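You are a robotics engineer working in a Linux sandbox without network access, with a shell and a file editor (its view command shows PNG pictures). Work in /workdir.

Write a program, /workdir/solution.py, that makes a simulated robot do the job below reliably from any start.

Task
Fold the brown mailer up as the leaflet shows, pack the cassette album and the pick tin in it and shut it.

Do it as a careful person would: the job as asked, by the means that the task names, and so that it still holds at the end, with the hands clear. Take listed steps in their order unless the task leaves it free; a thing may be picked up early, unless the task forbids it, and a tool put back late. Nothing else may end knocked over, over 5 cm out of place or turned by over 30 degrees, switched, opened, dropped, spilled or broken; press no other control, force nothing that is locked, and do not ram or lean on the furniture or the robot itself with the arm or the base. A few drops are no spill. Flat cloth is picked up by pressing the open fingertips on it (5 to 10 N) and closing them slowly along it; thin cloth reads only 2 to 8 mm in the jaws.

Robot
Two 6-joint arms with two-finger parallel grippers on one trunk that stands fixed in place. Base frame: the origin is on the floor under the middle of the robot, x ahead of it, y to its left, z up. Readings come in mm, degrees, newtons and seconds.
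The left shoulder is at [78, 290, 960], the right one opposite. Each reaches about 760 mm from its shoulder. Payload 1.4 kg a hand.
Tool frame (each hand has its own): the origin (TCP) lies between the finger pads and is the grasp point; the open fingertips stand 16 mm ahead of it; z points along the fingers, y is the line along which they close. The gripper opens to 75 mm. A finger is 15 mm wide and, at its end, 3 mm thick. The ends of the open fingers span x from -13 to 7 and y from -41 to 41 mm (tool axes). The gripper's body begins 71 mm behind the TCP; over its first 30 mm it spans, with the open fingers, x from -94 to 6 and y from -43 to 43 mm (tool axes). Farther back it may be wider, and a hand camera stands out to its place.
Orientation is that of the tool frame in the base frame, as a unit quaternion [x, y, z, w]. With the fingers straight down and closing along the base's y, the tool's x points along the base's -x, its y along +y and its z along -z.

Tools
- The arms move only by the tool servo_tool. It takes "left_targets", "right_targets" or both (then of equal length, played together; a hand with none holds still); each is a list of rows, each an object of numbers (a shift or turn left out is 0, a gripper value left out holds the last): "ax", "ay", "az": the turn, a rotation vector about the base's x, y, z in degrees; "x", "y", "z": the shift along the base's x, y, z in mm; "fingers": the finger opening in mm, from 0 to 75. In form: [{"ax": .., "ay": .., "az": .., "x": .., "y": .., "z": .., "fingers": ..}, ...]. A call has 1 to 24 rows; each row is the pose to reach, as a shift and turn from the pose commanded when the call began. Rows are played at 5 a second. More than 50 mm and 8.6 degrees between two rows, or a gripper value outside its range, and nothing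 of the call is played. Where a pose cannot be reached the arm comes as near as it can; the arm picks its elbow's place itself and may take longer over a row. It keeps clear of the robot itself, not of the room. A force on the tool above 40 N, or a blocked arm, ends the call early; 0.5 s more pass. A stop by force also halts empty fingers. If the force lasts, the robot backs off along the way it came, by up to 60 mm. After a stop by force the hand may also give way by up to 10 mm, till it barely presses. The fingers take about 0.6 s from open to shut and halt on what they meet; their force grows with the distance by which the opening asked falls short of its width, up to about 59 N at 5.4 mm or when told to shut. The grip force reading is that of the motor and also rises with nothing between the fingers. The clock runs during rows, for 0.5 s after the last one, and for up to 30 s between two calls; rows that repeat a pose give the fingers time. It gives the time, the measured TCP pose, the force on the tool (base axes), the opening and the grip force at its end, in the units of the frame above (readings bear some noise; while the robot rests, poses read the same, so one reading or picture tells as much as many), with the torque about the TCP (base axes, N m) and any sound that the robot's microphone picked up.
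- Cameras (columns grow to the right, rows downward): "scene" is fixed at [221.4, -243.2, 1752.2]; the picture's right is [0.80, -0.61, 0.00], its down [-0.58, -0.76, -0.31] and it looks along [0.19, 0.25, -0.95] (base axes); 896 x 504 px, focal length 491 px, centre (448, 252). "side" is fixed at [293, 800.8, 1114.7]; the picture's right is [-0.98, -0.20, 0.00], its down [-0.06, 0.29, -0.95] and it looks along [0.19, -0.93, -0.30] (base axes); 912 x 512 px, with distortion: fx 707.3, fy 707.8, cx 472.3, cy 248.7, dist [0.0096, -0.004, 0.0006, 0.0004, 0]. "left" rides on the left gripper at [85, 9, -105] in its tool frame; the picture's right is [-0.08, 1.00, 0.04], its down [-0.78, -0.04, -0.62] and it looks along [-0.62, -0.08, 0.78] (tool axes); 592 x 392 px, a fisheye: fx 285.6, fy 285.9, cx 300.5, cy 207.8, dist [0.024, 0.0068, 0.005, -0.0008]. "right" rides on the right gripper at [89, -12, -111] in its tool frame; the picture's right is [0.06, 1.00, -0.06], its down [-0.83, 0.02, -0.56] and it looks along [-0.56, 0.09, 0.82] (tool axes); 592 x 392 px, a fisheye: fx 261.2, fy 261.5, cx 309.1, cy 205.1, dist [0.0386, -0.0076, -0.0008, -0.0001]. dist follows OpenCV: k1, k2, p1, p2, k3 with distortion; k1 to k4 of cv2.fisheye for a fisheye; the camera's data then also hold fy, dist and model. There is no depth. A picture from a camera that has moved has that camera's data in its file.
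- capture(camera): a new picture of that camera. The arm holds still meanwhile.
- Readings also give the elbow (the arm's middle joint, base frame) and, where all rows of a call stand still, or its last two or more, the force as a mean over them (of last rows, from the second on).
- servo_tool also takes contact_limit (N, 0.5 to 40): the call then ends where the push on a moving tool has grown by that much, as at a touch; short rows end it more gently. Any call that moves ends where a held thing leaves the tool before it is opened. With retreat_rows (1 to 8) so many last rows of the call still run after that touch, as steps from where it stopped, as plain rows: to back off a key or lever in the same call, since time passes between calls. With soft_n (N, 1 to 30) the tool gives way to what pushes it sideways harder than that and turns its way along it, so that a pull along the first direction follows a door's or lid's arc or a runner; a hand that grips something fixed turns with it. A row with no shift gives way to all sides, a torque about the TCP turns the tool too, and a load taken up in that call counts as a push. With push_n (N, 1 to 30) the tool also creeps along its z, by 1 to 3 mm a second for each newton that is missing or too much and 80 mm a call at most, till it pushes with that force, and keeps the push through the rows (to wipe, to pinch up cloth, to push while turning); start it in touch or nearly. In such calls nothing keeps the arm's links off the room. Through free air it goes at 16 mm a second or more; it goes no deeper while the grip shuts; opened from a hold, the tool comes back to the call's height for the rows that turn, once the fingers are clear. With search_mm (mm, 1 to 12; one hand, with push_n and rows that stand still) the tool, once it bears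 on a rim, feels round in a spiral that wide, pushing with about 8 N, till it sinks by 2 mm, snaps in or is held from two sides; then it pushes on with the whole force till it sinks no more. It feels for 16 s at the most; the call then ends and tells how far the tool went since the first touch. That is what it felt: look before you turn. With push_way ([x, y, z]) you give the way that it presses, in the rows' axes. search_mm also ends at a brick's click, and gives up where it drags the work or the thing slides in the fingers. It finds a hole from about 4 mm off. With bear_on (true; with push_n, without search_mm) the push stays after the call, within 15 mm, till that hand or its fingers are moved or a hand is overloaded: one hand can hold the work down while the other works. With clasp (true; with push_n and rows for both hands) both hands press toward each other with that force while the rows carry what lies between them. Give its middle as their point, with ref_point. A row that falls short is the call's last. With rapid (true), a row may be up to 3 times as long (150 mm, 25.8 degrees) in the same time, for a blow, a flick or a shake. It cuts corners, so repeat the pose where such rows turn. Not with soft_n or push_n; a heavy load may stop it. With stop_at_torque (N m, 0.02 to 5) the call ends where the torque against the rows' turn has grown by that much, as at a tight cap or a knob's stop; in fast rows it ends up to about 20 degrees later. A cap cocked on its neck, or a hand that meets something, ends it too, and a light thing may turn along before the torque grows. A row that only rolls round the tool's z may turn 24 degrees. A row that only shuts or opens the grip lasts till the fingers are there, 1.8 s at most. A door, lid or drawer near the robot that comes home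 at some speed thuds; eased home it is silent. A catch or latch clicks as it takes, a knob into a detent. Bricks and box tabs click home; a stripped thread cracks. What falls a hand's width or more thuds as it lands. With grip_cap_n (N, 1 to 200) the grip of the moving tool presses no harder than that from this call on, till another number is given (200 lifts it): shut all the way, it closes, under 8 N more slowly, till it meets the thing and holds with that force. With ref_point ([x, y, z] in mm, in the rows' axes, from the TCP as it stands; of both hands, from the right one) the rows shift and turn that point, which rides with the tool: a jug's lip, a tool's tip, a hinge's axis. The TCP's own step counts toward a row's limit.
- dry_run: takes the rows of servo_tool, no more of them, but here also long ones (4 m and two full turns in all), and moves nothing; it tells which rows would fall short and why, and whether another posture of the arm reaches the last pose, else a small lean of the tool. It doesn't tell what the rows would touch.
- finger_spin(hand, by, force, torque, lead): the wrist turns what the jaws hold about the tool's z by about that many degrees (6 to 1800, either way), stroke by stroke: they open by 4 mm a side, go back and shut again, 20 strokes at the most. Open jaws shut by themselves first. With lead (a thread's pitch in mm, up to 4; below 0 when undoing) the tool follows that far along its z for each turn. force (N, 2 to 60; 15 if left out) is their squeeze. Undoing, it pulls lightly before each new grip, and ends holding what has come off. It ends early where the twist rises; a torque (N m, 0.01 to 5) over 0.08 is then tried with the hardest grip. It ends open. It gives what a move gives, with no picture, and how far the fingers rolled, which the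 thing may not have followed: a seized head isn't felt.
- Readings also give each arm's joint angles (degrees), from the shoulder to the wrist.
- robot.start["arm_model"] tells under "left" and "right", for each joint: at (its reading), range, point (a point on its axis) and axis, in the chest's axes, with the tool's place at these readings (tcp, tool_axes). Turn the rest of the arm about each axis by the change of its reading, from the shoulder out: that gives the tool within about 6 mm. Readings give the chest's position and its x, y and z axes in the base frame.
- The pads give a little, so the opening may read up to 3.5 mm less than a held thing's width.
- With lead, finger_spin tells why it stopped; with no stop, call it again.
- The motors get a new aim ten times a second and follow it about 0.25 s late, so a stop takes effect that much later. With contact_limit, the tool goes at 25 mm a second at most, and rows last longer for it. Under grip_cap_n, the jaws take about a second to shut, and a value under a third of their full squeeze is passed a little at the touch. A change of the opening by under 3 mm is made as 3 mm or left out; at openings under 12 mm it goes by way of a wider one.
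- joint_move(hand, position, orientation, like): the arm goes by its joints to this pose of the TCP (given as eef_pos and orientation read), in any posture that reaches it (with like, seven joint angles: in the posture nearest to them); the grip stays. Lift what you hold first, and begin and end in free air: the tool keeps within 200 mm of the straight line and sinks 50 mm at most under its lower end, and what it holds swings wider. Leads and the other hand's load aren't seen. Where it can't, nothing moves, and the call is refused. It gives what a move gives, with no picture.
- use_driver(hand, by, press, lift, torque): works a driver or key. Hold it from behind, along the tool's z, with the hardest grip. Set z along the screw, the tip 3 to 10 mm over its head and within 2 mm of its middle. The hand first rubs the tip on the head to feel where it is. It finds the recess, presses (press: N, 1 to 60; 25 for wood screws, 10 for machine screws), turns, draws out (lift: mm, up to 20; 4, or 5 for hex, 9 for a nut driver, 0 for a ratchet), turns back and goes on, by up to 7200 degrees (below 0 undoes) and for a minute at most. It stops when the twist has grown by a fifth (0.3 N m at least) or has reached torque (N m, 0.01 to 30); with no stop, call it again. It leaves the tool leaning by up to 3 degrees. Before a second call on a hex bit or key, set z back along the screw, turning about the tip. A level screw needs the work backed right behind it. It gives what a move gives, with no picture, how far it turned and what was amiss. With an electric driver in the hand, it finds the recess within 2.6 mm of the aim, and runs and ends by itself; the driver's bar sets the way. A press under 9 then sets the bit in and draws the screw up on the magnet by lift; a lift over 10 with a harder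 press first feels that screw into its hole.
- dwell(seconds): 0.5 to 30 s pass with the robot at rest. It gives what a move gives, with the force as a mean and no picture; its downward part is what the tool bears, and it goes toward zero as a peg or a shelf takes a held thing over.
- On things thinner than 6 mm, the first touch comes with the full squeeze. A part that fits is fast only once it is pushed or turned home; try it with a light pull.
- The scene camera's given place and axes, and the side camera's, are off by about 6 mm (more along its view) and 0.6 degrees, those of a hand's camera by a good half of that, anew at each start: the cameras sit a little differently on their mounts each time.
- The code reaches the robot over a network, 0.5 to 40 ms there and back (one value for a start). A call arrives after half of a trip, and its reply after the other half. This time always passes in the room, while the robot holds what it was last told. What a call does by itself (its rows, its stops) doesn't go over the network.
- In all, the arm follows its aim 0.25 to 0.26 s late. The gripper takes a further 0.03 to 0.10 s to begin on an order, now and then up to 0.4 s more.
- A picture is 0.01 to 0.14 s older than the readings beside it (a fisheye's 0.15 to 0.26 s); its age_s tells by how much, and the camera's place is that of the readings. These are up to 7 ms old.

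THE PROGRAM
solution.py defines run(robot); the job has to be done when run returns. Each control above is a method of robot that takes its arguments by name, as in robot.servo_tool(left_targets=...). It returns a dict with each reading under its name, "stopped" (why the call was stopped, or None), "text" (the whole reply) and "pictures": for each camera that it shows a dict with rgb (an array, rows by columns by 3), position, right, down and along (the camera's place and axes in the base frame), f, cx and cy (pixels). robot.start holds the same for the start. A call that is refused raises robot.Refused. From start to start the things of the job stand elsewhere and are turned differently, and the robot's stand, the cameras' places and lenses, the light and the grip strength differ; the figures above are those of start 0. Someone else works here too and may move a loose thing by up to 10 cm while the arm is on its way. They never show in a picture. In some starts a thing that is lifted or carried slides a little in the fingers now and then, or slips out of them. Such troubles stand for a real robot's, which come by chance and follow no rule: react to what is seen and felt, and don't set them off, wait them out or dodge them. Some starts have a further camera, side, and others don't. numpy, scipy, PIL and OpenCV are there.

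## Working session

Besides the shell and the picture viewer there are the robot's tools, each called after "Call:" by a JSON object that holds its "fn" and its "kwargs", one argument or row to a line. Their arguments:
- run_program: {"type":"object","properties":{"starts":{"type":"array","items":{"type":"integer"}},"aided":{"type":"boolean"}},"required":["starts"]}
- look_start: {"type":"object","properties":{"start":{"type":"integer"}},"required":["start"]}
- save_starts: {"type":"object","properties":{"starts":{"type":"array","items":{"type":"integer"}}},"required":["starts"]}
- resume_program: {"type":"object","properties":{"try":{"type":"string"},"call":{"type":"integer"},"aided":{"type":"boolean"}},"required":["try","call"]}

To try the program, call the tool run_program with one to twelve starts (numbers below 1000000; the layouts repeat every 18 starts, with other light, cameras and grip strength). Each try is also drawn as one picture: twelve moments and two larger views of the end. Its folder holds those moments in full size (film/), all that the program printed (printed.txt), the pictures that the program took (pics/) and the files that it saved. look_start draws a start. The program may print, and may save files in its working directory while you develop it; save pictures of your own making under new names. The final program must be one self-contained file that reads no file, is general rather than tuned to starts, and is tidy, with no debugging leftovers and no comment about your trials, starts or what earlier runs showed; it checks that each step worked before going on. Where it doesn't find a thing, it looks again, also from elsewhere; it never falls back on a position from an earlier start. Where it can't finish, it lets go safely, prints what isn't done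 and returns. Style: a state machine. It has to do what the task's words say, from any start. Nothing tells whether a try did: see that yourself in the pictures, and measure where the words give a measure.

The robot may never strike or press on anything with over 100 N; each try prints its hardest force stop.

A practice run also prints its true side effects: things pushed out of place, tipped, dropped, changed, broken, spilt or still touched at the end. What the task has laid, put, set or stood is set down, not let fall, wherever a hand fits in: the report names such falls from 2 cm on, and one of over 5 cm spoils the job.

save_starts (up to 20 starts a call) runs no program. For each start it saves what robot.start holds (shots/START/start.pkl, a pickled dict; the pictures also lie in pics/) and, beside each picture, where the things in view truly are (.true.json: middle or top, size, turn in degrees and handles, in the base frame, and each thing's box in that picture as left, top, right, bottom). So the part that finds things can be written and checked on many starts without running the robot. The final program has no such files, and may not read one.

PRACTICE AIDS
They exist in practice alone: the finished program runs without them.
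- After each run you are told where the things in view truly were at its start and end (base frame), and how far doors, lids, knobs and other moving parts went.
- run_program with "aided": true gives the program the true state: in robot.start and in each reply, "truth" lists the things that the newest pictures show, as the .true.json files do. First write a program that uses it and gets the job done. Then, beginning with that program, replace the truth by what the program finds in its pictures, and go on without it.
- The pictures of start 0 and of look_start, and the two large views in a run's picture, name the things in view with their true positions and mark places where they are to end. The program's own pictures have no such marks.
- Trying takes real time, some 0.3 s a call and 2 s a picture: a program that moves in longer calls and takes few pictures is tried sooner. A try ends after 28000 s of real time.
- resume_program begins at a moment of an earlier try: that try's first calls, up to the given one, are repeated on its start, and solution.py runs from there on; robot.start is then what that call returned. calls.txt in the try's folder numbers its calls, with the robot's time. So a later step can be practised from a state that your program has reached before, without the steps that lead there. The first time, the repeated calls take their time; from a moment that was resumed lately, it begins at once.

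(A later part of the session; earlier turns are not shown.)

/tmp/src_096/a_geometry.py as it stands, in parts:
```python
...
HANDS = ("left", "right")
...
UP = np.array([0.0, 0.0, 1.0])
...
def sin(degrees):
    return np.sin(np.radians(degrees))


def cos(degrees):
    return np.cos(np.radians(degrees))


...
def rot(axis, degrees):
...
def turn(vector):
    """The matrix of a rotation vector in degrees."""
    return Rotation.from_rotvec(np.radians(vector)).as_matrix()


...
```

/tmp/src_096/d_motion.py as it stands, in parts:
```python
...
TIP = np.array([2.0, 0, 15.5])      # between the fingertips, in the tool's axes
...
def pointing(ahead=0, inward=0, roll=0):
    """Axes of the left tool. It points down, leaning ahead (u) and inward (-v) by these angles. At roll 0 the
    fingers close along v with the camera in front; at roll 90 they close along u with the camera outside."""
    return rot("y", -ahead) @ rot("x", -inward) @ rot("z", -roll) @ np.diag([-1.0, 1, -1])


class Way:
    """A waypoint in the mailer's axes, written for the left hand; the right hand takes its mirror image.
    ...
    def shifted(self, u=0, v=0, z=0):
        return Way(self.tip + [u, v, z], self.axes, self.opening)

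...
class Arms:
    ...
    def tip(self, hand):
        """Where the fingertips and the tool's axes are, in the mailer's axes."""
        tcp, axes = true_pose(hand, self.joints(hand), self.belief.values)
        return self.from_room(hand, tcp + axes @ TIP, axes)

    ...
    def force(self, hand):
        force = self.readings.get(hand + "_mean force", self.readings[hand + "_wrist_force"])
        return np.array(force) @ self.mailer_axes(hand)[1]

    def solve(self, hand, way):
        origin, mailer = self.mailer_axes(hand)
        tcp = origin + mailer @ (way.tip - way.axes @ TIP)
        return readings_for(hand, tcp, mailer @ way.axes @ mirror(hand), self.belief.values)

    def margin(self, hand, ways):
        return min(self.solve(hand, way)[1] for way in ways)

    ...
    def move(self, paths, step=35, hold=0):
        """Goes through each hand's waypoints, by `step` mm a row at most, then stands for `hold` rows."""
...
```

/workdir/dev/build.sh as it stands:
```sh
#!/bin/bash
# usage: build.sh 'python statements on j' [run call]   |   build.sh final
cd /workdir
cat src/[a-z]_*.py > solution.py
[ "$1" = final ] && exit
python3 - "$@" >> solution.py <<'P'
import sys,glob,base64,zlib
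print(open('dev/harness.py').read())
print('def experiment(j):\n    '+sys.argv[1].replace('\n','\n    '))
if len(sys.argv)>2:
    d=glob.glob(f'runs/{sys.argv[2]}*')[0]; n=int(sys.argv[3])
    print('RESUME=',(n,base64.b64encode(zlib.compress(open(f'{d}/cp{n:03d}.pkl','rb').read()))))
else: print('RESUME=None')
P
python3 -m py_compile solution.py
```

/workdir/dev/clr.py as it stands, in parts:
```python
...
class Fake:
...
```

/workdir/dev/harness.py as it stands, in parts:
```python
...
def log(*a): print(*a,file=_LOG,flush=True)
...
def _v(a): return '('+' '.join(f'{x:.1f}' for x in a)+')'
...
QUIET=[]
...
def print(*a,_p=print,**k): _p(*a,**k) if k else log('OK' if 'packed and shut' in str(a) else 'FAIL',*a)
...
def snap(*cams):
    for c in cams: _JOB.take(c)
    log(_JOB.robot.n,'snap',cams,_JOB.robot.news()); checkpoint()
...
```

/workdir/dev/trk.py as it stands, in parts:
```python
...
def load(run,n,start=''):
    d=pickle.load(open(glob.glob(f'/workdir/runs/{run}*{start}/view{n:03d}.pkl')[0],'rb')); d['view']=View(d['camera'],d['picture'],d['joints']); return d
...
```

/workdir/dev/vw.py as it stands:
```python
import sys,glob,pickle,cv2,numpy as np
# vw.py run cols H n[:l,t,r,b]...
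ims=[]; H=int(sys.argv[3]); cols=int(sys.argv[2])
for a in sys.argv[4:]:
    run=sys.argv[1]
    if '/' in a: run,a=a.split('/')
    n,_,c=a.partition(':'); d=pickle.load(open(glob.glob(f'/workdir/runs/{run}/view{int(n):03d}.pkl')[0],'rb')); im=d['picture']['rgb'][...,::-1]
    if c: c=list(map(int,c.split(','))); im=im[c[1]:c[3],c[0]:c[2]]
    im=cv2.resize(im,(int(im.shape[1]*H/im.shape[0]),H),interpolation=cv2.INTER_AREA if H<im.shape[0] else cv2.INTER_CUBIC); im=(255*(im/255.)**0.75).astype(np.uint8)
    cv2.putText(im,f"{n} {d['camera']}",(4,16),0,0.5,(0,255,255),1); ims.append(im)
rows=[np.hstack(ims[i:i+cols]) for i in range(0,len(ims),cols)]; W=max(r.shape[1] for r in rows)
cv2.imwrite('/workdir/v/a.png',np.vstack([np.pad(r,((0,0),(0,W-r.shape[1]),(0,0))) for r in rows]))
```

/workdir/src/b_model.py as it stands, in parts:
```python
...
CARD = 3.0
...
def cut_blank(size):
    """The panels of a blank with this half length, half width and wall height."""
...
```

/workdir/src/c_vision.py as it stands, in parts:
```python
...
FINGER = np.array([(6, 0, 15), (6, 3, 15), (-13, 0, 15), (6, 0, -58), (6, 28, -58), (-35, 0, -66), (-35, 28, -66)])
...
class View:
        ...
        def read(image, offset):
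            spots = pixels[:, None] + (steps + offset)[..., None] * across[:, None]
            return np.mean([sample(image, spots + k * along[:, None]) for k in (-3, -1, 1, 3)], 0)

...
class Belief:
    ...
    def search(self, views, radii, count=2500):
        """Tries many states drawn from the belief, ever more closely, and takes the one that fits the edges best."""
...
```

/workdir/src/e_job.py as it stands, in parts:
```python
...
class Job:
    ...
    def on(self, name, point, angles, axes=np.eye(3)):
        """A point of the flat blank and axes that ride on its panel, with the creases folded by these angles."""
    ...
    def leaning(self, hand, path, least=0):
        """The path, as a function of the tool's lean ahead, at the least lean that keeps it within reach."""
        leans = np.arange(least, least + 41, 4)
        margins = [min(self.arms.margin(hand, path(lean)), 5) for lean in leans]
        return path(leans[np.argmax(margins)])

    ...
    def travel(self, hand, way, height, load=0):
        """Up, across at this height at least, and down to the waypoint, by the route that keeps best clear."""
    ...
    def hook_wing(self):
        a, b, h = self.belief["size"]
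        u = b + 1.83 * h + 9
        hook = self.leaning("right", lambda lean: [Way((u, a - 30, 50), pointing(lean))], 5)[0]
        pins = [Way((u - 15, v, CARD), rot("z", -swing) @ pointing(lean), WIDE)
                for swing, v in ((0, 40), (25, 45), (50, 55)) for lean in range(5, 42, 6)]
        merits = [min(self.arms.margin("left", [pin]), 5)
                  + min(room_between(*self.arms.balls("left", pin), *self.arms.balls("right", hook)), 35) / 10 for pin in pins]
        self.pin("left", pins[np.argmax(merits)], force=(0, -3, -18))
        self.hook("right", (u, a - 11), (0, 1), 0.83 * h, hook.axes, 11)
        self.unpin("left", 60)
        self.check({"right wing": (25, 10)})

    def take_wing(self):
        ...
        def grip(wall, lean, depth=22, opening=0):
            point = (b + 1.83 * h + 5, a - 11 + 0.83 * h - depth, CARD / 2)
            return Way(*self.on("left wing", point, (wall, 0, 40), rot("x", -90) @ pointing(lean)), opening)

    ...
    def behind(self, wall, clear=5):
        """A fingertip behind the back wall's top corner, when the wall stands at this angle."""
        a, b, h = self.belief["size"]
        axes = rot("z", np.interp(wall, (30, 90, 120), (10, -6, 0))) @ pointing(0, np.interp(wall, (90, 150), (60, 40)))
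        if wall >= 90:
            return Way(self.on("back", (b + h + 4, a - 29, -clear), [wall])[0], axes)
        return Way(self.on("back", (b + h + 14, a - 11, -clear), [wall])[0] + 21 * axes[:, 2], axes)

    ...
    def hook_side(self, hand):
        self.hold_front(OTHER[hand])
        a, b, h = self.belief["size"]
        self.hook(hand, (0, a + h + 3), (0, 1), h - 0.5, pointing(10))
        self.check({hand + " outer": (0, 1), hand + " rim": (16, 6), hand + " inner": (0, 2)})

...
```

Call:
{"fn": "resume_program", "kwargs": {
  "try": "096_start24",
  "call": 38,
  "aided": true
}}

```text
start 24: the program ran to its end; ended at 211 s after 95 calls; force stops 0; side effects: order lid is still touched; order left dust is still touched; picture: runs/099_start24/film.png
truly, at the start (base frame, mm): brown mailer middle [357.0, 89.0, 749.0], turned -93.0 degrees; cassette album middle [508.0, 390.0, 781.0], turned -86.0 degrees; brown mailer inside top [361.0, 89.0, 750.0], turned -93.0 degrees; pick tin middle [443.0, -272.0, 755.0], turned -27.0 degrees; brown mailer right inner wall middle [346.0, -90.0, 749.0], turned to 0.0 degrees (shut 90.0, open 0.0); brown mailer right wall top middle [348.0, -59.0, 749.0], turned to 0.0 degrees (shut 90.0, open 0.0); brown mailer right outer wall middle [350.0, -28.0, 749.0], turned to 0.0 degrees (shut 90.0, open 0.0); brown mailer right front ear middle [261.0, -18.0, 749.0], turned to -0.0 degrees (shut 90.0, open 0.0); brown mailer right back ear middle [440.0, -29.0, 749.0], turned to 0.0 degrees (shut 90.0, open 0.0); brown mailer front wall middle [266.0, 94.0, 749.0], turned to 0.0 degrees (shut 90.0, open 0.0); brown mailer back wall middle [448.0, 83.0, 749.0], turned to -0.0 degrees (shut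 90.0, open 0.0); brown mailer right lid wing middle [532.0, -20.0, 749.0], turned to 0.0 degrees (shut 90.0, open 0.0); brown mailer lid middle [537.0, 78.0, 749.0], turned to -0.0 degrees (shut 90.0, open 0.0); brown mailer left outer wall middle [364.0, 206.0, 749.0], turned to 0.0 degrees (shut 90.0, open 0.0); brown mailer left front ear middle [274.0, 207.0, 749.0], turned to -0.0 degrees (shut 90.0, open 0.0); brown mailer left back ear middle [453.0, 196.0, 749.0], turned to 0.0 degrees (shut 90.0, open 0.0)
truly, at the end (base frame, mm): brown mailer middle [358.0, 89.0, 749.0], turned -93.0 degrees; cassette album middle [508.0, 390.0, 781.0], turned -86.0 degrees; brown mailer inside top [362.0, 89.0, 750.0], turned -93.0 degrees; pick tin middle [442.0, -325.0, 755.0], turned 1.0 degrees; brown mailer right lid wing middle [533.0, -20.0, 749.0], turned to -0.0 degrees (shut 90.0, open 0.0); brown mailer left lid wing middle [545.0, 175.0, 749.0], turned to 0.0 degrees (shut 90.0, open 0.0); brown mailer lid middle [538.0, 78.0, 749.0], turned to 0.0 degrees (shut 90.0, open 0.0); brown mailer left back ear middle [454.0, 196.0, 749.0], turned to 0.1 degrees (shut 90.0, open 0.0); brown mailer right back ear middle [441.0, -30.0, 749.0], turned to 0.0 degrees (shut 90.0, open 0.0); brown mailer back wall middle [449.0, 83.0, 749.0], turned to -0.0 degrees (shut 90.0, open 0.0); brown mailer tuck flap middle [624.0, 73.0, 749.0], turned to 0.1 degrees (shut 90.0, open 0.0); brown mailer left outer wall middle [365.0, 205.0, 749.0], turned to 0.1 degrees (shut 90.0, open 0.0); brown mailer right outer wall middle [351.0, -28.0, 749.0], turned to -0.0 degrees (shut 90.0, open 0.0); brown mailer right wall top middle [349.0, -59.0, 749.0], turned to -0.0 degrees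 (shut 90.0, open 0.0); brown mailer left wall top middle [367.0, 237.0, 749.0], turned to -0.0 degrees (shut 90.0, open 0.0); brown mailer right inner wall middle [347.0, -90.0, 749.0], turned to -0.0 degrees (shut 90.0, open 0.0)
truly, parts that move: brown mailer right inner wall turns from 90 (shut) to 0 (open) degrees: 0 at the start, 0 to 0 on the way, -0 at the end; brown mailer right wall top turns from 90 (shut) to 0 (open) degrees: 0 at the start, 0 to 0 on the way, -0 at the end; brown mailer right outer wall turns from 90 (shut) to 0 (open) degrees: 0 at the start, 0 to 0 on the way, -0 at the end; brown mailer right front ear turns from 90 (shut) to 0 (open) degrees: -0 at the start, -0 to -0 on the way, -0 at the end; brown mailer right back ear turns from 90 (shut) to 0 (open) degrees: 0 at the start, 0 to 0 on the way, 0 at the end; brown mailer front wall turns from 90 (shut) to 0 (open) degrees: 0 at the start, 0 to 0 on the way, 0 at the end; brown mailer back wall turns from 90 (shut) to 0 (open) degrees: -0 at the start, -0 to -0 on the way, -0 at the end; brown mailer right lid wing turns from 90 (shut) to 0 (open) degrees: 0 at the start, 0 to 5.7 on the way, -0 at the end
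```

```bash
cd /workdir && cat runs/099_start24/log.txt | cut -c1-250; cat /tmp/rall.txt
```

```text
   ?? 41 ["right hand out of reach, approached as far as the arm can: row 11 (row 11: the arm can't take that pose from this posture; short by 4.0 mm and 0.0 degrees)"]
46 snap ('left', 'right') bm=[357,89,749]-93/0 ca=[508,390,781]-86/0 pt=[442,-325,755]1/0
44 (7, 8, 5, 0, 0) (12.1 -1.8) | 0.1,0.8 F2,2 w0.0 | -6.0,3.0 F4,1 w-0.0 | -6.5,5.7 F4,-1 w2.8 | -19.4,14.0 F0,-1 w0.7
53 (7, 8, 5, 22, 0) (18.9 -1.8) | 2.2,0.8 F4,5 w0.7 | -3.8,1.0 F2,-0 w0.5 | -5.2,4.2 F2,-1 w0.4 | -5.0,7.9 F2,-2 w4.5
60 (7, 8, -8, 15, 0) (38.6 -1.5) | 32.6,-0.2 F6,14 w0.7 | 24.0,1.4 F4,10 w0.7 | 24.0,2.5 F3,6 w0.7 | 12.3,5.6 F1,0 w0.7 | 11.9,5.8 F-0,-0 w0.7 | 10.6,8.7 F0,0 w0.7 | 10.7,9.1 F1,-0 w0.7 | 10.4,9.4 F0,-0 w0.7
71 (7, 8, 18, 15, 0) (7.7 -1.1) | -2.0,0.2 F6,6 w0.7 | -4.3,1.6 F5,1 w0.6 | -4.4,3.6 F6,-1 w1.9 | -4.7,4.8 F3,-1 w2.4 | -4.9,6.3 F4,-1 w4.2
79 (7, 8, 30, 15, 0) (6.1 -0.2) | 1.0,-0.3 F6,8 w0.4 | -4.7,1.9 F5,0 w0.4 | -5.2,4.0 F7,-1 w1.9 | -5.1,5.0 F5,-1 w2.4 | -5.3,5.2 F6,-1 w2.5 | -5.2,6.9 F5,-2 w4.0 | -5.4,8.3 F6,-2 w5.7
89 (7, 8, 5, 15, 12) (14.7 -2.2) | 10.3,-0.5 F8,11 w0.4 | -6.0,2.7 F4,0 w0.3 | -6.2,4.2 F3,-0 w0.6 | -15.0,12.5 F1,1 w0.3
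96 (7, 8, 5, 15, -12) (16.8 -2.1) | 6.0,0.3 F5,11 w0.3 | 5.3,1.4 F6,7 w0.3 | -10.3,6.1 F1,1 w-0.0 | -18.0,13.6 F1,2 w-0.0
103 (0, 8, 5, 15, 0) (24.3 -0.4) | 5.1,-0.3 F3,12 w-0.0 | 2.6,0.6 F3,6 w-0.0 | 2.4,1.3 F3,4 w-0.0 | -2.4,4.2 F1,-0 w-0.0 | -4.7,8.0 F1,-1 w-0.0 | -4.6,10.5 F-0,1 w-0.0 | -5.0,12.7 F-1,1 w-0.0 | -4.9,13.2 F0,0 w-0.0
114 (45, 6, 5, 15, 0) (4.2 -0.9) | -1.4,0.2 F6,7 w-0.0 | -3.3,2.2 F7,4 w-0.0 | -3.0,3.5 F5,-2 w-0.0 | -10.6,11.2 F-1,-2 w-0.0 | -11.0,12.7 F-0,-1 w-0.0 | -11.4,15.1 F0,-1 w-0.0 | -11.8,17.6 F0,-1 w-0.0 | -12.2,19.2 F1,-1 w-0.0
125 (7, 5, 5, 15, 0) (17.2 -2.6) | 12.6,-0.5 F5,9 w-0.0 | 10.5,0.9 F4,5 w-0.0 | 0.7,2.8 F0,4 w-0.0 | -3.1,7.9 F0,1 w-0.0 | -3.9,9.3 F-0,0 w-0.0 | -1.2,6.6 F-1,-2 w-0.0 | -2.7,8.6 F-0,-0 w-0.0 | -2.2,11.1 F-1,-1 w-0.0
END bm=[358,89,749]-93/0 ca=[508,390,781]-86/0 pt=[442,-325,755]1/0
```

```bash
cd /workdir && sed -n '/^def inverse/,/^def hand_balls/p' src/a_geometry.py | head -60; grep -n "^LIMITS\|^STIFF\|^FRICTION\|^LOW\|^HIGH\|^RANGE" src/a_geometry.py; cat /tmp/rall.txt; python3 - <<'P'
from dev.clr import *
import re
for d in sorted(glob.glob('/workdir/runs/09[36]_start*')):
    L=open(d+'/log.txt').read(); ns=[int(x) for x in re.findall(r'(\d+) STATE HOOK_WING',L)]
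    j=Job(Fake()); j.belief.values,j.belief.cov=pickle.load(open(f'{d}/cp{ns[0]:03d}.pkl','rb'))[2]
    a,b,h=j.belief['size']; u=b+1.83*h+9
    w=j.leaning("right", lambda lean: [Way((u, a - 30, 50), pointing(lean))], 5)[0]
    print(d[-11:].replace('_start',' '),len(ns),_ if 0 else j.belief['place'].round(),'lean',round(np.degrees(np.arcsin(w.axes[0,2]))),j.arms.solve('right',Way((u,a-31+.83*h,0),w.axes))[0].round(),'side',[L.count('STATE HOOK_SIDE '+h) for h in HANDS])
P
```

```text
def inverse(side, tcp, axes):
    """Joint angles for a tool pose, and how far the nearest limit is."""
    wrist = tcp - axes @ WRIST_TO_TCP - [60, side * 300, 960]
    yaw = atan(wrist[1], wrist[0])
    rest = rot("z", -yaw) @ axes
    pitch = atan(rest[0, 2], rest[2, 2]) % 360
    rest = rot("y", -pitch) @ rest
    swing = atan(-rest[1, 2], rest[2, 2])
    rest = rot("x", -swing) @ rest
    out = np.hypot(wrist[0], wrist[1]) - 20 - WRIST_LINK * sin(pitch)
    up = wrist[2] - WRIST_LINK * cos(pitch)
    span = np.hypot(out, up)
    elbow = np.degrees(np.arccos(np.clip(
        (span ** 2 - UPPER_ARM ** 2 - FOREARM ** 2) / (2 * UPPER_ARM * FOREARM), -1, 1)))
    shoulder = atan(out, up) - atan(FOREARM * sin(elbow), UPPER_ARM + FOREARM * cos(elbow))
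    q = np.array([-side * yaw, shoulder, elbow + ELBOW_BEND, pitch - shoulder - elbow - ELBOW_BEND,
                  90 - side * swing, -side * atan(rest[1, 0], rest[0, 0])])
    return q, min(np.min(q - JOINT_RANGE[:, 0]), np.min(JOINT_RANGE[:, 1] - q), UPPER_ARM + FOREARM - span)


def levers(side, q, at):
    """How a point of the tool moves with each joint, in metres per radian."""
    tcp, axes, points, spins = forward(side, q)
    return np.cross(spins, tcp + axes @ at - points) / 1000


def beam_clearance(side, q):
    """How far camera, hand and wrist are from the beam that carries the arms."""
    tcp, axes, points, _ = forward(side, q)
    balls = np.array([tcp + axes @ [95, 0, -123], tcp + axes @ [-64, 0, -39], points[3], points[4]])
    beyond = np.maximum([balls[:, 0] - 135, np.abs(balls[:, 2] - 823) - 24], 0)
    return np.min(np.hypot(*beyond) - [42, 104, 82, 62])


def between(side, first, last, share):
    """Joint angles on the straight way of the TCP from one posture to another, and how far the nearest limit is."""
    start, end = forward(side, first)[0], forward(side, last)[0]
    return inverse(side, start + share * (end - start), forward(side, first + share * (last - first))[1])


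def joint_error(hand, q, values):
    """By how much the joints differ from their readings: an offset, and sag under the arm's weight."""
    error = values[hand + " joints"]
    return error[:6] - 5 * error[6:12] * levers(SIDE[hand], q, (0, 0, -100))[:, 2]


def true_pose(hand, readings, values):
    """Where the tool truly is at these joint readings."""
    shift, lean = values[hand + " joints"][12:15], turn(values[hand + " joints"][15:])
    tcp, axes = forward(SIDE[hand], readings + joint_error(hand, readings, values))[:2]
    return WORK_MIDDLE + shift + lean @ (tcp - WORK_MIDDLE), lean @ axes


def readings_for(hand, tcp, axes, values):
    """The joint readings at which the tool truly has this pose, and how far the nearest limit is."""
    shift, lean = values[hand + " joints"][12:15], turn(values[hand + " joints"][15:])
    q, margin = inverse(SIDE[hand], WORK_MIDDLE + (tcp - WORK_MIDDLE - shift) @ lean, lean.T @ axes)
    return q - joint_error(hand, q, values), min(margin, beam_clearance(SIDE[hand], q) / 2)


69:STIFFNESS = np.array([330, 350, 330, 17, 16, 10.0])             # N m per radian
70:FRICTION_LAG = np.array([0.15, 0.27, 0.27, 0.42, 0.45, 0.45])   # degrees
093 10 3 [438. 129.  -2.] lean 45 [ 34.  65.  64.   7. 116.  30.] side [1, 1]
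093 14 1 [300. -59.   4.] lean 5 [17. 54. 74. 45. 92. 11.] side [2, 2]
093 17 1 [ 336. -115.    1.] lean 5 [ 8. 60. 64. 48. 89.  5.] side [1, 1]
/093 4 2 [356. -21. -17.] lean 5 [13. 56. 71. 50. 93. 28.] side [1, 1]
/093 5 2 [294. -28. -13.] lean 5 [15. 44. 94. 36. 90. 31.] side [2, 2]
/093 8 2 [399.  61. -13.] lean 21 [ 26.  60.  63.  39. 105.  36.] side [1, 2]
096 18 2 [381.  30.  -2.] lean 21 [ 24.  62.  63.  36. 101.  23.] side [1, 1]
096 19 1 [ 439. -116.    1.] lean 25 [ 9. 65. 55. 33. 94.  7.] side [1, 1]
096 20 2 [329.  30.   7.] lean 13 [27. 65. 57. 43. 92. 15.] side [2, 1]
096 21 1 [357.   1.   3.] lean 13 [23. 64. 57. 48. 95. 20.] side [1, 1]
096 24 11 [353.  87.  -3.] lean 25 [ 32.  59.  66.  33. 102.  35.] side [0, 0]
096 25 1 [351. -78.  10.] lean 9 [16. 66. 54. 48. 91.  3.] side [1, 1]
096 27 1 [407. -37.   1.] lean 21 [16. 64. 56. 37. 98. 10.] side [1, 1]
096 29 1 [305.   9.  26.] lean 13 [33. 71. 46. 51. 90.  5.] side [1, 1]
096 30 2 [354. -14.  28.] lean 25 [28. 67. 52. 34. 93.  4.] side [1, 1]
096 31 2 [434.  78.   1.] lean 37 [ 28.  66.  58.  20. 104.  23.] side [1, 1]
096 33 1 [398.  57.   5.] lean 33 [ 29.  64.  63.  23. 103.  21.] side [1, 1]
096 34 2 [319. -41.  -4.] lean 5 [15. 57. 71. 43. 90. 18.] side [1, 1]
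```

```bash
cd /workdir && cat > /tmp/exp.py <<'P'
QUIET.append(1)
def hook(hand, hinge, out, length, axes0, push0, opening=40, top=60):
    hinge0, out = np.array([*hinge, 0.0]), np.array([*out, 0.0]); A=j.arms
    for tilt,push,lean,du,speed in [(7,p,25,du,sp) for sp in(3,0.7) for p in (11,8) for du in (0,12,24)]*2:
        hinge=hinge0+[du,0,0]; axes0=pointing(lean)
        finger, axes = np.sign(axes0[:, 1] @ out), turn(tilt * np.cross(UP, out)) @ axes0
        def at(radius, rise, push=0, down=0):
            return Way(hinge + radius * (out * cos(rise) + UP * sin(rise)), axes, 40, finger, -push * out - down * UP)
        j.travel(hand, at(length +4, 0).shifted(z=12), 25)
        A.move({hand:[at(length+4,0),at(length+4,0,0,3)]},4,hold=1); p0=A.tip(hand)[0]-at(length,0).tip
        hinge += (p0[2]-0.5)*UP
        o=f'{j.robot.n} {(push,du,speed)} {_v(p0)}'
        def note():
            p=A.tip(hand)[0]-at(length,0).tip; F=A.force(hand); return f" | {_v(p)} F{F[1]:.0f},{F[2]:.0f} w{j.robot.T['rlw']['now']}"
        A.move({hand: [at(length, 0, 0, 4), at(length, 0, 4, 6), at(length, 0, push, 6),at(length, 0, push, 3),at(length, 0, push)]}, 3, hold=2); o+=note()
        A.move({hand: [at(length, 8, push)]}, speed, hold=1); o+=note()
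        log(o)
        A.move({hand: [at(length+8, 10),at(length-12,25),at(length-12,0,0,6),at(length-12,25)]}, 8)
    raise SystemExit
Job.hook=staticmethod(hook)
j.hook_wing()
P
dev/build.sh "$(cat /tmp/exp.py)" 096_start24 38
```

```text
(no output)
```

Call:
{"fn": "resume_program", "kwargs": {
  "try": "096_start24",
  "call": 38,
  "aided": true
}}

```text
start 24: the program ran to its end; ended at 341 s after 122 calls; force stops 0; side effects: order lid is still touched; order left dust is still touched; picture: runs/100_start24/film.png
truly, at the start (base frame, mm): brown mailer middle [357.0, 89.0, 749.0], turned -93.0 degrees; cassette album middle [508.0, 390.0, 781.0], turned -86.0 degrees; brown mailer inside top [361.0, 89.0, 750.0], turned -93.0 degrees; pick tin middle [443.0, -272.0, 755.0], turned -27.0 degrees; brown mailer right inner wall middle [346.0, -90.0, 749.0], turned to 0.0 degrees (shut 90.0, open 0.0); brown mailer right wall top middle [348.0, -59.0, 749.0], turned to 0.0 degrees (shut 90.0, open 0.0); brown mailer right outer wall middle [350.0, -28.0, 749.0], turned to 0.0 degrees (shut 90.0, open 0.0); brown mailer right front ear middle [261.0, -18.0, 749.0], turned to -0.0 degrees (shut 90.0, open 0.0); brown mailer right back ear middle [440.0, -29.0, 749.0], turned to 0.0 degrees (shut 90.0, open 0.0); brown mailer front wall middle [266.0, 94.0, 749.0], turned to 0.0 degrees (shut 90.0, open 0.0); brown mailer back wall middle [448.0, 83.0, 749.0], turned to -0.0 degrees (shut 90.0, open 0.0); brown mailer right lid wing middle [532.0, -20.0, 749.0], turned to 0.0 degrees (shut 90.0, open 0.0); brown mailer lid middle [537.0, 78.0, 749.0], turned to -0.0 degrees (shut 90.0, open 0.0); brown mailer left outer wall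 middle [364.0, 206.0, 749.0], turned to 0.0 degrees (shut 90.0, open 0.0); brown mailer left front ear middle [274.0, 207.0, 749.0], turned to -0.0 degrees (shut 90.0, open 0.0); brown mailer left back ear middle [453.0, 196.0, 749.0], turned to 0.0 degrees (shut 90.0, open 0.0)
truly, at the end (base frame, mm): brown mailer middle [359.0, 88.0, 749.0], turned -93.0 degrees; cassette album middle [508.0, 390.0, 781.0], turned -86.0 degrees; brown mailer inside top [364.0, 88.0, 750.0], turned -93.0 degrees; pick tin middle [442.0, -325.0, 755.0], turned 1.0 degrees; brown mailer right lid wing middle [535.0, -20.0, 749.0], turned to -0.0 degrees (shut 90.0, open 0.0); brown mailer left lid wing middle [546.0, 175.0, 749.0], turned to 0.0 degrees (shut 90.0, open 0.0); brown mailer lid middle [540.0, 78.0, 749.0], turned to 0.0 degrees (shut 90.0, open 0.0); brown mailer left back ear middle [455.0, 196.0, 749.0], turned to 0.2 degrees (shut 90.0, open 0.0); brown mailer back wall middle [451.0, 83.0, 749.0], turned to -0.0 degrees (shut 90.0, open 0.0); brown mailer right back ear middle [443.0, -30.0, 749.0], turned to -0.0 degrees (shut 90.0, open 0.0); brown mailer tuck flap middle [625.0, 73.0, 749.0], turned to 0.1 degrees (shut 90.0, open 0.0); brown mailer left outer wall middle [366.0, 205.0, 749.0], turned to 0.0 degrees (shut 90.0, open 0.0); brown mailer left wall top middle [368.0, 236.0, 749.0], turned to -0.0 degrees (shut 90.0, open 0.0); brown mailer left inner wall middle [370.0, 267.0, 749.0], turned to -0.0 degrees (shut 90.0, open 0.0); brown mailer right outer wall middle [353.0, -28.0, 749.0], turned to 0.0 degrees (shut 90.0, open 0.0); brown mailer right wall top middle [351.0, -60.0, 749.0], turned to -0.0 degrees (shut 90.0, open 0.0)
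truly, parts that move: brown mailer right inner wall turns from 90 (shut) to 0 (open) degrees: 0 at the start, 0 to 0 on the way, -0 at the end; brown mailer right wall top turns from 90 (shut) to 0 (open) degrees: 0 at the start, 0 to 0 on the way, -0 at the end; brown mailer right outer wall turns from 90 (shut) to 0 (open) degrees: 0 at the start, 0 to 0 on the way, 0 at the end; brown mailer right front ear turns from 90 (shut) to 0 (open) degrees: -0 at the start, -0 to -0 on the way, -0 at the end; brown mailer right back ear turns from 90 (shut) to 0 (open) degrees: 0 at the start, 0 to 0 on the way, -0 at the end; brown mailer front wall turns from 90 (shut) to 0 (open) degrees: 0 at the start, 0 to 0 on the way, 0 at the end; brown mailer back wall turns from 90 (shut) to 0 (open) degrees: -0 at the start, -0 to -0 on the way, -0 at the end; brown mailer right lid wing turns from 90 (shut) to 0 (open) degrees: 0 at the start, 0 to 7.7 on the way, -0 at the end
```

```bash
cd /workdir && cat runs/100_start24/log.txt | cut -c1-250; cat /tmp/rall.txt
```

```text
42 (11, 0, 3) (-3.5 7.1 -0.8) | (-5.4 -5.4 2.2) F8,3 w-0.0 | (1.1 -32.1 17.5) F0,-2 w-0.0
47 (11, 12, 3) (-1.7 2.9 1.3) | (-2.4 -6.2 2.8) F10,-0 w3.2 | (-2.0 -7.1 8.1) F8,-2 w7.7
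52 (11, 24, 3) (-2.2 2.5 -1.0) | (-3.1 -6.3 2.7) F7,2 w-0.0 | (-2.4 -6.8 7.7) F7,-1 w4.3
57 (8, 0, 3) (-2.0 5.3 -0.9) | (-3.9 -1.3 1.5) F6,8 w-0.0 | (2.1 -27.4 13.3) F-2,-1 w-0.0
62 (8, 12, 3) (-3.3 3.0 -0.4) | (-4.1 -4.6 3.3) F7,0 w1.9 | (-3.3 -5.3 7.3) F6,-1 w4.8
67 (8, 24, 3) (-1.6 5.1 -0.8) | (-2.8 -4.9 1.6) F6,2 w-0.0 | (-2.3 -5.4 5.0) F6,-2 w1.4
72 (11, 0, 0.7) (-1.9 4.1 -0.3) | (-3.4 -6.5 2.3) F10,0 w0.1 | (5.1 -42.0 20.9) F0,-1 w-0.0
77 (11, 12, 0.7) (-1.9 6.0 -0.7) | (-4.5 -6.0 2.1) F7,3 w-0.0 | (-3.6 -6.9 6.5) F8,-1 w3.3
82 (11, 24, 0.7) (-1.4 5.7 -1.0) | (-3.2 -6.1 2.0) F10,1 w0.0 | (-2.7 -7.0 6.5) F9,-1 w3.0
87 (8, 0, 0.7) (-3.0 4.0 -0.5) | (-4.1 -6.8 3.8) F7,1 w-0.0 | (5.3 -31.0 17.5) F-1,-1 w-0.0
92 (8, 12, 0.7) (-2.8 4.2 -0.6) | (-4.1 -4.6 1.8) F5,4 w-0.0 | (-3.5 -5.6 5.7) F5,-2 w2.5
97 (8, 24, 0.7) (-1.7 4.4 -1.2) | (-2.7 -4.5 1.8) F6,2 w-0.0 | (-2.1 -5.1 7.5) F3,-1 w4.2
102 (11, 0, 3) (-0.7 5.5 1.4) | (3.0 -36.8 13.4) F2,-0 w-0.0 | (7.9 -40.6 24.6) F0,-2 w-0.0
107 (11, 12, 3) (-1.9 3.4 -0.9) | (-2.4 -6.0 2.5) F7,4 w-0.0 | (-1.9 -6.7 6.4) F8,-2 w2.3
112 (11, 24, 3) (-2.2 2.7 -0.8) | (-3.2 -6.6 2.2) F9,1 w-0.0 | (-2.7 -7.2 6.3) F9,-1 w3.0
117 (8, 0, 3) (-1.7 5.1 -0.4) | (-3.7 -5.7 2.6) F6,1 w-0.0 | (3.0 -28.4 16.4) F-1,-0 w-0.0
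122 (8, 12, 3) (-1.6 4.2 -1.1) | (-2.7 -4.8 1.9) F7,1 w-0.0 | (-1.7 -5.0 6.0) F5,-2 w2.5
127 (8, 24, 3) (-3.0 1.7 -0.8) | (-3.9 -4.6 1.7) F5,5 w-0.0 | (-3.2 -5.6 5.5) F6,-2 w2.4
132 (11, 0, 0.7) (-3.1 5.0 -0.1) | (-3.3 -8.2 4.3) F9,1 w-0.0 | (5.9 -41.9 23.4) F1,-1 w-0.0
137 (11, 12, 0.7) (-1.2 6.0 -1.2) | (-2.9 -5.9 2.4) F8,3 w-0.0 | (-2.5 -6.1 7.1) F6,-1 w3.4
142 (11, 24, 0.7) (-3.4 2.9 -0.7) | (-4.2 -6.1 3.0) F9,0 w0.7 | (-3.3 -6.3 7.1) F8,-2 w3.5
147 (8, 0, 0.7) (-2.3 4.2 -0.6) | (-4.0 -5.5 1.8) F5,4 w-0.0 | (1.6 -29.6 13.6) F0,-1 w-0.0
152 (8, 12, 0.7) (-1.7 5.4 -0.8) | (-2.5 -4.7 2.1) F7,2 w-0.0 | (-2.0 -5.5 6.5) F6,-2 w3.0
157 (8, 24, 0.7) (-2.3 5.2 -0.9) | (-3.1 -4.7 2.0) F4,6 w-0.0 | (-3.0 -5.4 7.7) F3,-0 w4.7
END bm=[359,88,749]-93/0 ca=[508,390,781]-86/0 pt=[442,-325,755]1/0
```

```bash
cd /workdir && python3 - <<'P'
import glob,re,pickle
ok_,no=[],[]
for d in sorted(glob.glob('/workdir/runs/09[136]_start*')):
    L=open(d+'/log.txt').read().split('\n')
    for i,l in enumerate(L):
        if 'STATE HOOK_SIDE' in l:
            k=next((m for m in range(i+1,len(L)) if 'STATE' in L[m]),len(L)); hs=[x for x in L[i:k] if re.search(r' hook [rl]',x)]
            if len(hs)<4: continue
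            g=lambda x:re.search(r'[rl]\((\S+) (\S+) (\S+)\) g\S+ e\((\S+) (\S+) (\S+)\) F\((\S+) (\S+) (\S+)\)',x).groups()
            a,b,c=g(hs[-4]),g(hs[-3]),g(hs[-2]); ok='HOOK_SIDE' not in L[k] if k<len(L) else False
            (ok_ if ok else no).append(f"{d[-11:].replace('_start',' ')} n{len(hs)-3} z{''.join(g(x)[2]+',' for x in hs[:-3])} dv{int(b[1])-int(a[1])} z{b[2]} F{b[7]},{b[8]} > e{c[4]},{c[5]} {' '.join(re.findall(r'.wt=[-0-9]+|.iw=[-0-9]+',hs[-2]))}")
print('\n'.join(no)); print(); print('\n'.join(ok_[::5]))
P
cat /tmp/rall.txt
```

```text
093 14 n7 z4,4,4,4,4,4,2, dv-4 z2 F5,8 > e1,2 rwt=34 riw=15
093 14 n6 z5,5,5,5,5,3, dv-4 z4 F4,9 > e1,3 lwt=31 liw=15
/093 5 n6 z3,3,3,3,3,1, dv-3 z1 F4,13 > e6,0 riw=15 rwt=22
/093 5 n5 z5,5,5,5,3, dv-4 z4 F4,1 > e5,2 liw=14 lwt=24
/093 8 n8 z3,3,3,3,3,2,2,2, dv-10 z2 F4,2 > e-3,2 riw=15 rwt=35
096 20 n7 z5,4,5,4,5,5,3, dv-7 z4 F5,7 > e3,1 liw=15 lwt=30

/091 1 n6 z5,5,5,5,5,3, dv-5 z4 F5,1 > e-1,4 riw=15 rwt=35
/091 4 n8 z5,5,5,5,4,5,5,3, dv-4 z3 F6,12 > e0,0 lwt=36 liw=15
/091 9 n6 z5,5,5,5,5,3, dv-4 z4 F6,5 > e-1,3 rwt=41 riw=15
093 14 n5 z4,4,4,4,3, dv-3 z3 F4,9 > e-4,2 lwt=38 liw=13
/093 5 n6 z3,3,3,3,3,1, dv-4 z2 F4,11 > e2,1 riw=14 rwt=34
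096 18 n6 z5,5,5,5,5,3, dv-6 z4 F3,4 > e0,2 lwt=35 liw=15
096 21 n6 z3,4,3,3,3,2, dv-5 z2 F5,4 > e1,1 rwt=37 riw=15
096 27 n6 z5,5,4,4,5,3, dv-5 z4 F4,0 > e0,3 lwt=38 liw=16
096 31 n6 z4,4,4,4,3,2, dv-5 z2 F6,7 > e-1,3 rwt=39 riw=15
096 34 n6 z5,5,5,5,5,3, dv-4 z4 F5,4 > e0,2 lwt=40 liw=15
```

```bash
cd /workdir; ps aux | grep rall | head -4; cat /tmp/rall.txt
```

```text
agent    17119  0.0  0.0   4320  2652 ?        S    15:44   0:00 grep rall
```

```bash
cd /workdir && python3 - <<'P'
from dev.ed import *
rep("        u = b + 1.83 * h + 9\n","        u = 2 * b + 1.19 * h - 1\n")
rep("Way((u - 15, v, CARD)","Way((u - 22, v, CARD)")
rep("self.hook(hand, (0, a + h + 3), (0, 1), h - 0.5, pointing(10))","self.hook(hand, (0, a + h + 3), (0, 1), h - 0.5, pointing(10), top=66)")
rep('hand + " rim": (16, 6)','hand + " rim": (19, 6)')
P
cat > /tmp/exp.py <<'P'
for wall in range(40,141,10):
    j.arms.move({'right':[j.behind(wall)]},15)
    if wall in(110,140): snap('left','right','scene')
P
dev/build.sh "$(cat /tmp/exp.py)" 096_start19 80
```

```text
(no output)
```

Call:
{"fn": "resume_program", "kwargs": {
  "try": "096_start19",
  "call": 80,
  "aided": true
}}

```text
start 19: the program ran to its end; ended at 173 s after 17 calls; force stops 0; side effects: order is still touched; order back is still touched; picture: runs/101_start19/film.png
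truly, at the start (base frame, mm): brown mailer middle [449.0, -113.0, 750.0], turned -90.0 degrees; cassette album middle [571.0, 206.0, 782.0], turned -89.0 degrees; brown mailer inside top [453.0, -113.0, 751.0], turned -90.0 degrees; pick tin middle [613.0, -450.0, 756.0], turned -142.0 degrees; brown mailer right front ear middle [363.0, -228.0, 750.0], turned to -0.0 degrees (shut 90.0, open 0.0); brown mailer front wall middle [361.0, -114.0, 750.0], turned to 0.0 degrees (shut 90.0, open 0.0); brown mailer right outer wall middle [450.0, -235.0, 750.0], turned to -0.0 degrees (shut 90.0, open 0.0); brown mailer right wall top middle [450.0, -268.0, 750.0], turned to 0.0 degrees (shut 90.0, open 0.0); brown mailer right inner wall middle [451.0, -301.0, 750.0], turned to 0.0 degrees (shut 90.0, open 0.0); brown mailer right back ear middle [537.0, -226.0, 750.0], turned to 0.0 degrees (shut 90.0, open 0.0); brown mailer left front ear middle [361.0, 0.0, 750.0], turned to -0.0 degrees (shut 90.0, open 0.0); brown mailer back wall middle [538.0, -112.0, 750.0], turned to -0.0 degrees (shut 90.0, open 0.0); brown mailer left outer wall middle [448.0, 8.0, 750.0], turned to -0.0 degrees (shut 90.0, open 0.0); brown mailer left wall top middle [448.0, 42.0, 750.0], turned to 0.0 degrees (shut 90.0, open 0.0); brown mailer right lid wing middle [627.0, -214.0, 750.0], turned to 0.0 degrees (shut 90.0, open 0.0); brown mailer left back ear middle [535.0, 1.0, 750.0], turned to 0.0 degrees (shut 90.0, open 0.0)
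truly, at the end (base frame, mm): brown mailer middle [420.0, -8.0, 751.0], turned -89.0 degrees; cassette album middle [524.0, 339.0, 782.0], turned 1.0 degrees; brown mailer inside top [424.0, -8.0, 753.0], turned -89.0 degrees; pick tin middle [613.0, -450.0, 756.0], turned -142.0 degrees; brown mailer right back ear middle [470.0, -121.0, 779.0], turned to 1.4 degrees (shut 90.0, open 0.0); brown mailer front wall middle [332.0, -10.0, 750.0], turned to 1.5 degrees (shut 90.0, open 0.0); brown mailer right lid wing middle [477.0, -98.0, 866.0], turned to 61.4 degrees (shut 90.0, open 0.0); brown mailer right outer wall middle [423.0, -130.0, 752.0], turned to 0.9 degrees (shut 90.0, open 0.0); brown mailer back wall middle [467.0, -7.0, 781.0], turned to 110.7 degrees (shut 90.0, open 0.0); brown mailer right wall top middle [424.0, -163.0, 752.0], turned to -0.0 degrees (shut 90.0, open 0.0); brown mailer lid middle [490.0, -7.0, 854.0], turned to -58.8 degrees (shut 90.0, open 0.0); brown mailer right front ear middle [336.0, -124.0, 750.0], turned to 0.0 degrees (shut 90.0, open 0.0); brown mailer right inner wall middle [424.0, -196.0, 753.0], turned to -0.0 degrees (shut 90.0, open 0.0); brown mailer left front ear middle [331.0, 104.0, 750.0], turned to 1.2 degrees (shut 90.0, open 0.0); brown mailer left outer wall middle [418.0, 113.0, 752.0], turned to 0.9 degrees (shut 90.0, open 0.0); brown mailer tuck flap middle [539.0, -6.0, 921.0], turned to 0.0 degrees (shut 90.0, open 0.0)
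truly, parts that move: brown mailer right front ear turns from 90 (shut) to 0 (open) degrees: -0 at the start, -0 to -0 on the way, 0 at the end; brown mailer front wall turns from 90 (shut) to 0 (open) degrees: 0 at the start, 0 to 10.2 on the way, 1.5 at the end; brown mailer right outer wall turns from 90 (shut) to 0 (open) degrees: -0 at the start, -0 to 1.8 on the way, 0.9 at the end; brown mailer right wall top turns from 90 (shut) to 0 (open) degrees: 0 at the start, 0 to 0 on the way, -0 at the end; brown mailer right inner wall turns from 90 (shut) to 0 (open) degrees: 0 at the start, 0 to 0 on the way, -0 at the end; brown mailer right back ear turns from 90 (shut) to 0 (open) degrees: 0 at the start, 0 to 8 on the way, 1.4 at the end; brown mailer left front ear turns from 90 (shut) to 0 (open) degrees: -0 at the start, -0 to 1.5 on the way, 1.2 at the end; brown mailer back wall turns from 90 (shut) to 0 (open) degrees: -0 at the start, -0 to 110.7 on the way, 110.7 at the end
```

```bash
cd /workdir && sed -E "s,(ca|pt|bm)=[^ ]* ?,,g" runs/101_start19/log.txt | cut -c1-150; cat /tmp/rall.txt
```

```text
81 experiment r(122 66 30) g2 e(-1 3 -5) F(4 1 -3)  F=4 row=1 rbe=8 lfe=1 B=32 low=1 rlw=27 L=-1
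82 experiment r(118 66 38) g2 e(4 4 -6) F(2 2 -3)  F=6 rbe=5 B=35 L=-2
83 experiment r(110 67 45) g2 e(7 5 -8) F(2 2 -2)  F=7 B=43 rlw=24
84 experiment r(103 67 53) g2 e(12 5 -7) F(7 2 -3)  F=9 row=2 rbe=4 B=46 low=2 rlw=25 L=-5
85 experiment r(96 66 57) g2 e(18 4 -7) F(10 2 -1)  B=54 L=-12
86 experiment r(91 66 62) g2 e(26 4 -5) F(8 3 -2)  F=10 B=56 rlw=28 L=-17
87 experiment r(70 66 64) g2 e(16 4 -3) F(8 4 -1)  F=9 B=79 rlw=32 L=-41
88 experiment r(62 67 61) g2 e(19 5 -4) F(10 5 -1)  F=8 rbe=2 B=89 rlw=38 L=-51
91 snap ('left', 'right', 'scene') B=90 rlw=39
92 experiment r(57 67 59) g2 e(26 5 -3) F(10 5 -1)  F=7 B=95 rlw=46 L=-58
93 experiment r(54 68 54) g2 e(32 5 -2) F(11 5 -1)  F=5 row=1 rbe=1 B=101 low=1 rlw=53 L=-62
94 experiment r(50 68 46) g2 e(37 5 -3) F(12 4 -2)  F=2 B=108 rlw=61 L=-66
97 snap ('left', 'right', 'scene') B=110 rlw=62 L=-62
END F=2 row=1 rbe=1 lfe=1 B=110 low=1 rlw=62 L=-62
```

```bash
cd /workdir && python3 dev/vw.py 101_start19 3 300 89 90 91:200,130,500,430
```

```text
(no output)
```

View /workdir/v/a.png

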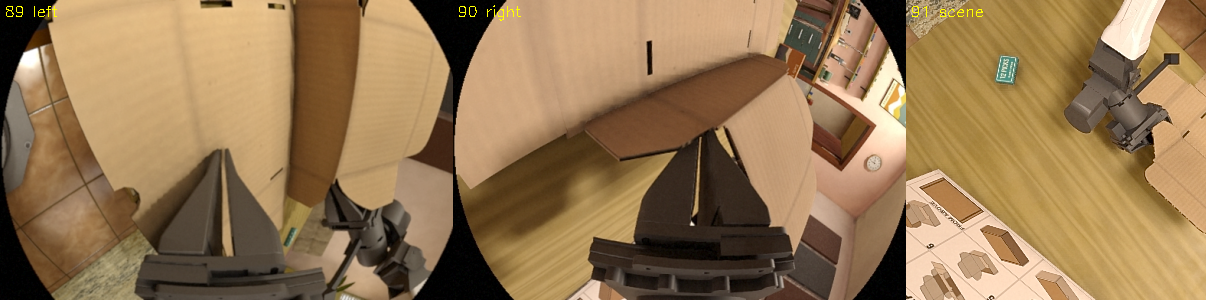

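```bash
cd /workdir && cat /tmp/rall.txt; grep -n "^FINGER_BALLS\|^BODY_BALLS\|^JOINT_RANGE" -A1 src/a_geometry.py; python3 - <<'P'
from dev.clr import *
from scipy.spatial import ConvexHull
H=[ConvexHull((FINGER+[0,1.5,0])*[1,s,1]).equations for s in(-1,1)]+[ConvexHull([(x,y,z) for x in(-60,-8) for y in(-43,43) for z in(-68,-120)]).equations]
def depth(j,way,panel,angles):
    o=cut_blank(j.belief['size'])[panel].outline; P=np.vstack([np.linspace(p,q,12) for p,q in zip(o,o[1:])])
    W=np.array([j.on(panel,(*p,1.5),angles)[0] for p in P]); T=(W-way.tip)@way.axes+TIP
    return min((T@h[:,:3].T+h[:,3]).max(1).min() for h in H)
def beh(j,wall,inw,sw,r=14,deep=21,clear=5):
    a,b,h=j.belief['size']; axes=rot('z',np.interp(wall,(30,90,120),sw))@pointing(0,np.interp(wall,(25,50,90,150),inw))
    if wall>=90: return Way(j.on('back',(b+h+4,a-29,-clear),[wall])[0],axes)
    w=Way(j.on('back',(b+h+r,a-11,-clear),[wall])[0]+deep*axes[:,2],axes); w.tip[2]=max(w.tip[2],8); return w
walls=(23,30,40,50,60,70,80,90,110,130)
for size,wing,inw,sw,r in (((91,59,61),21,(60,60,60,40),(10,-6,0),14),((93,56,55),28,(60,60,60,40),(10,-6,0),14),((91,59,61),40,(60,60,60,40),(10,-6,0),14),((91,59,61),21,(60,75,75,40),(10,-6,0),12),((91,59,61),21,(60,72,68,40),(5,-6,0),12),((91,59,61),35,(60,72,68,40),(10,-6,0),12)):
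    j=job((420,-15,0),size); W=[beh(j,w-6*(w<30),inw,sw,r) for w in walls]
    print(size,wing,inw,sw,r); print('  wing',[round(depth(j,x,'left wing',(w,0,wing))) for w,x in zip(walls,W)],'ear',[round(depth(j,x,'left back ear',(w,0))) for w,x in zip(walls,W)],'M',[round(j.arms.margin('right',[x])) for x in W])
P
for d in runs/09[136]_start*; do grep -B2 'STATE FOLD_BACK t' $d/log.txt | head -2 | grep -o 'rlw[=:][0-9]*' | tr '\n' ' '; echo -n '| '; done
```

```text
68:JOINT_RANGE = np.array([[-148, 173], [-88, 118], [2, 175], [-88, 88], [2, 178], [-118, 118]])
69-STIFFNESS = np.array([330, 350, 330, 17, 16, 10.0])             # N m per radian
--
74:FINGER_BALLS = [(0, 2, 9, 7), (-6, 4, -8, 12), (-16, 6, -36, 20)]
75:BODY_BALLS = [(x, y, -90, 32) for x in (-68, -18) for y in (-20, 20)] + [
76-    (-60, 0, -62, 26), (-44, 0, -130, 32), (88, 0, -112, 28), (40, 0, -132, 15)]
(91, 59, 61) 21 (60, 60, 60, 40) (10, -6, 0) 14
  wing [-8, -6, -6, -9, -4, 5, 4, 4, 5, 9] ear [10, 8, 9, 10, 9, 8, 6, 7, 12, 15] M [32, 32, 31, 30, 29, 29, 28, 28, 35, 43]
(93, 56, 55) 28 (60, 60, 60, 40) (10, -6, 0) 14
  wing [-10, -9, -7, -4, 0, 6, 4, 4, 5, 9] ear [10, 8, 9, 10, 10, 8, 6, 7, 12, 15] M [32, 32, 31, 30, 29, 29, 28, 28, 35, 43]
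(91, 59, 61) 40 (60, 60, 60, 40) (10, -6, 0) 14
  wing [-6, -8, -3, 0, 7, 6, 4, 4, 5, 9] ear [10, 8, 9, 10, 9, 8, 6, 7, 12, 15] M [32, 32, 31, 30, 29, 29, 28, 28, 35, 43]
(91, 59, 61) 21 (60, 75, 75, 40) (10, -6, 0) 12
  wing [-8, -8, -9, -6, 0, 6, 4, 4, 2, 7] ear [8, 6, 8, 8, 8, 7, 5, 5, 8, 14] M [32, 29, 23, 16, 15, 14, 13, 13, 25, 38]
(91, 59, 61) 21 (60, 72, 68, 40) (5, -6, 0) 12
  wing [-7, -7, -7, -4, 1, 6, 4, 4, 4, 8] ear [12, 10, 11, 10, 9, 8, 6, 5, 10, 14] M [30, 28, 22, 17, 18, 18, 19, 20, 30, 40]
(91, 59, 61) 35 (60, 72, 68, 40) (10, -6, 0) 12
  wing [-9, -10, -5, 0, 5, 6, 4, 4, 4, 8] ear [8, 6, 8, 8, 8, 7, 5, 5, 10, 14] M [32, 30, 24, 19, 18, 19, 19, 20, 30, 40]
rlw=20 | rlw=32 | rlw=35 | rlw=33 | rlw=22 | rlw=33 | rlw=35 rlw:32 | rlw=27 rlw:24 | rlw=26 rlw:24 | rlw=34 rlw:33 | rlw=33 rlw:28 | rlw=32 rlw:30 | rlw=35 rlw:33 | rlw=21 rlw:18 | rlw=32 rlw:29 | rlw=23 rlw:20 | | rlw=20 rlw:19 | rlw=22 rlw:19 | rlw=20 rlw:17 | rlw=32 rlw:30 | rlw=36 rlw:32 | rlw=20 rlw:17 | rlw=33 rlw:29 | 
```

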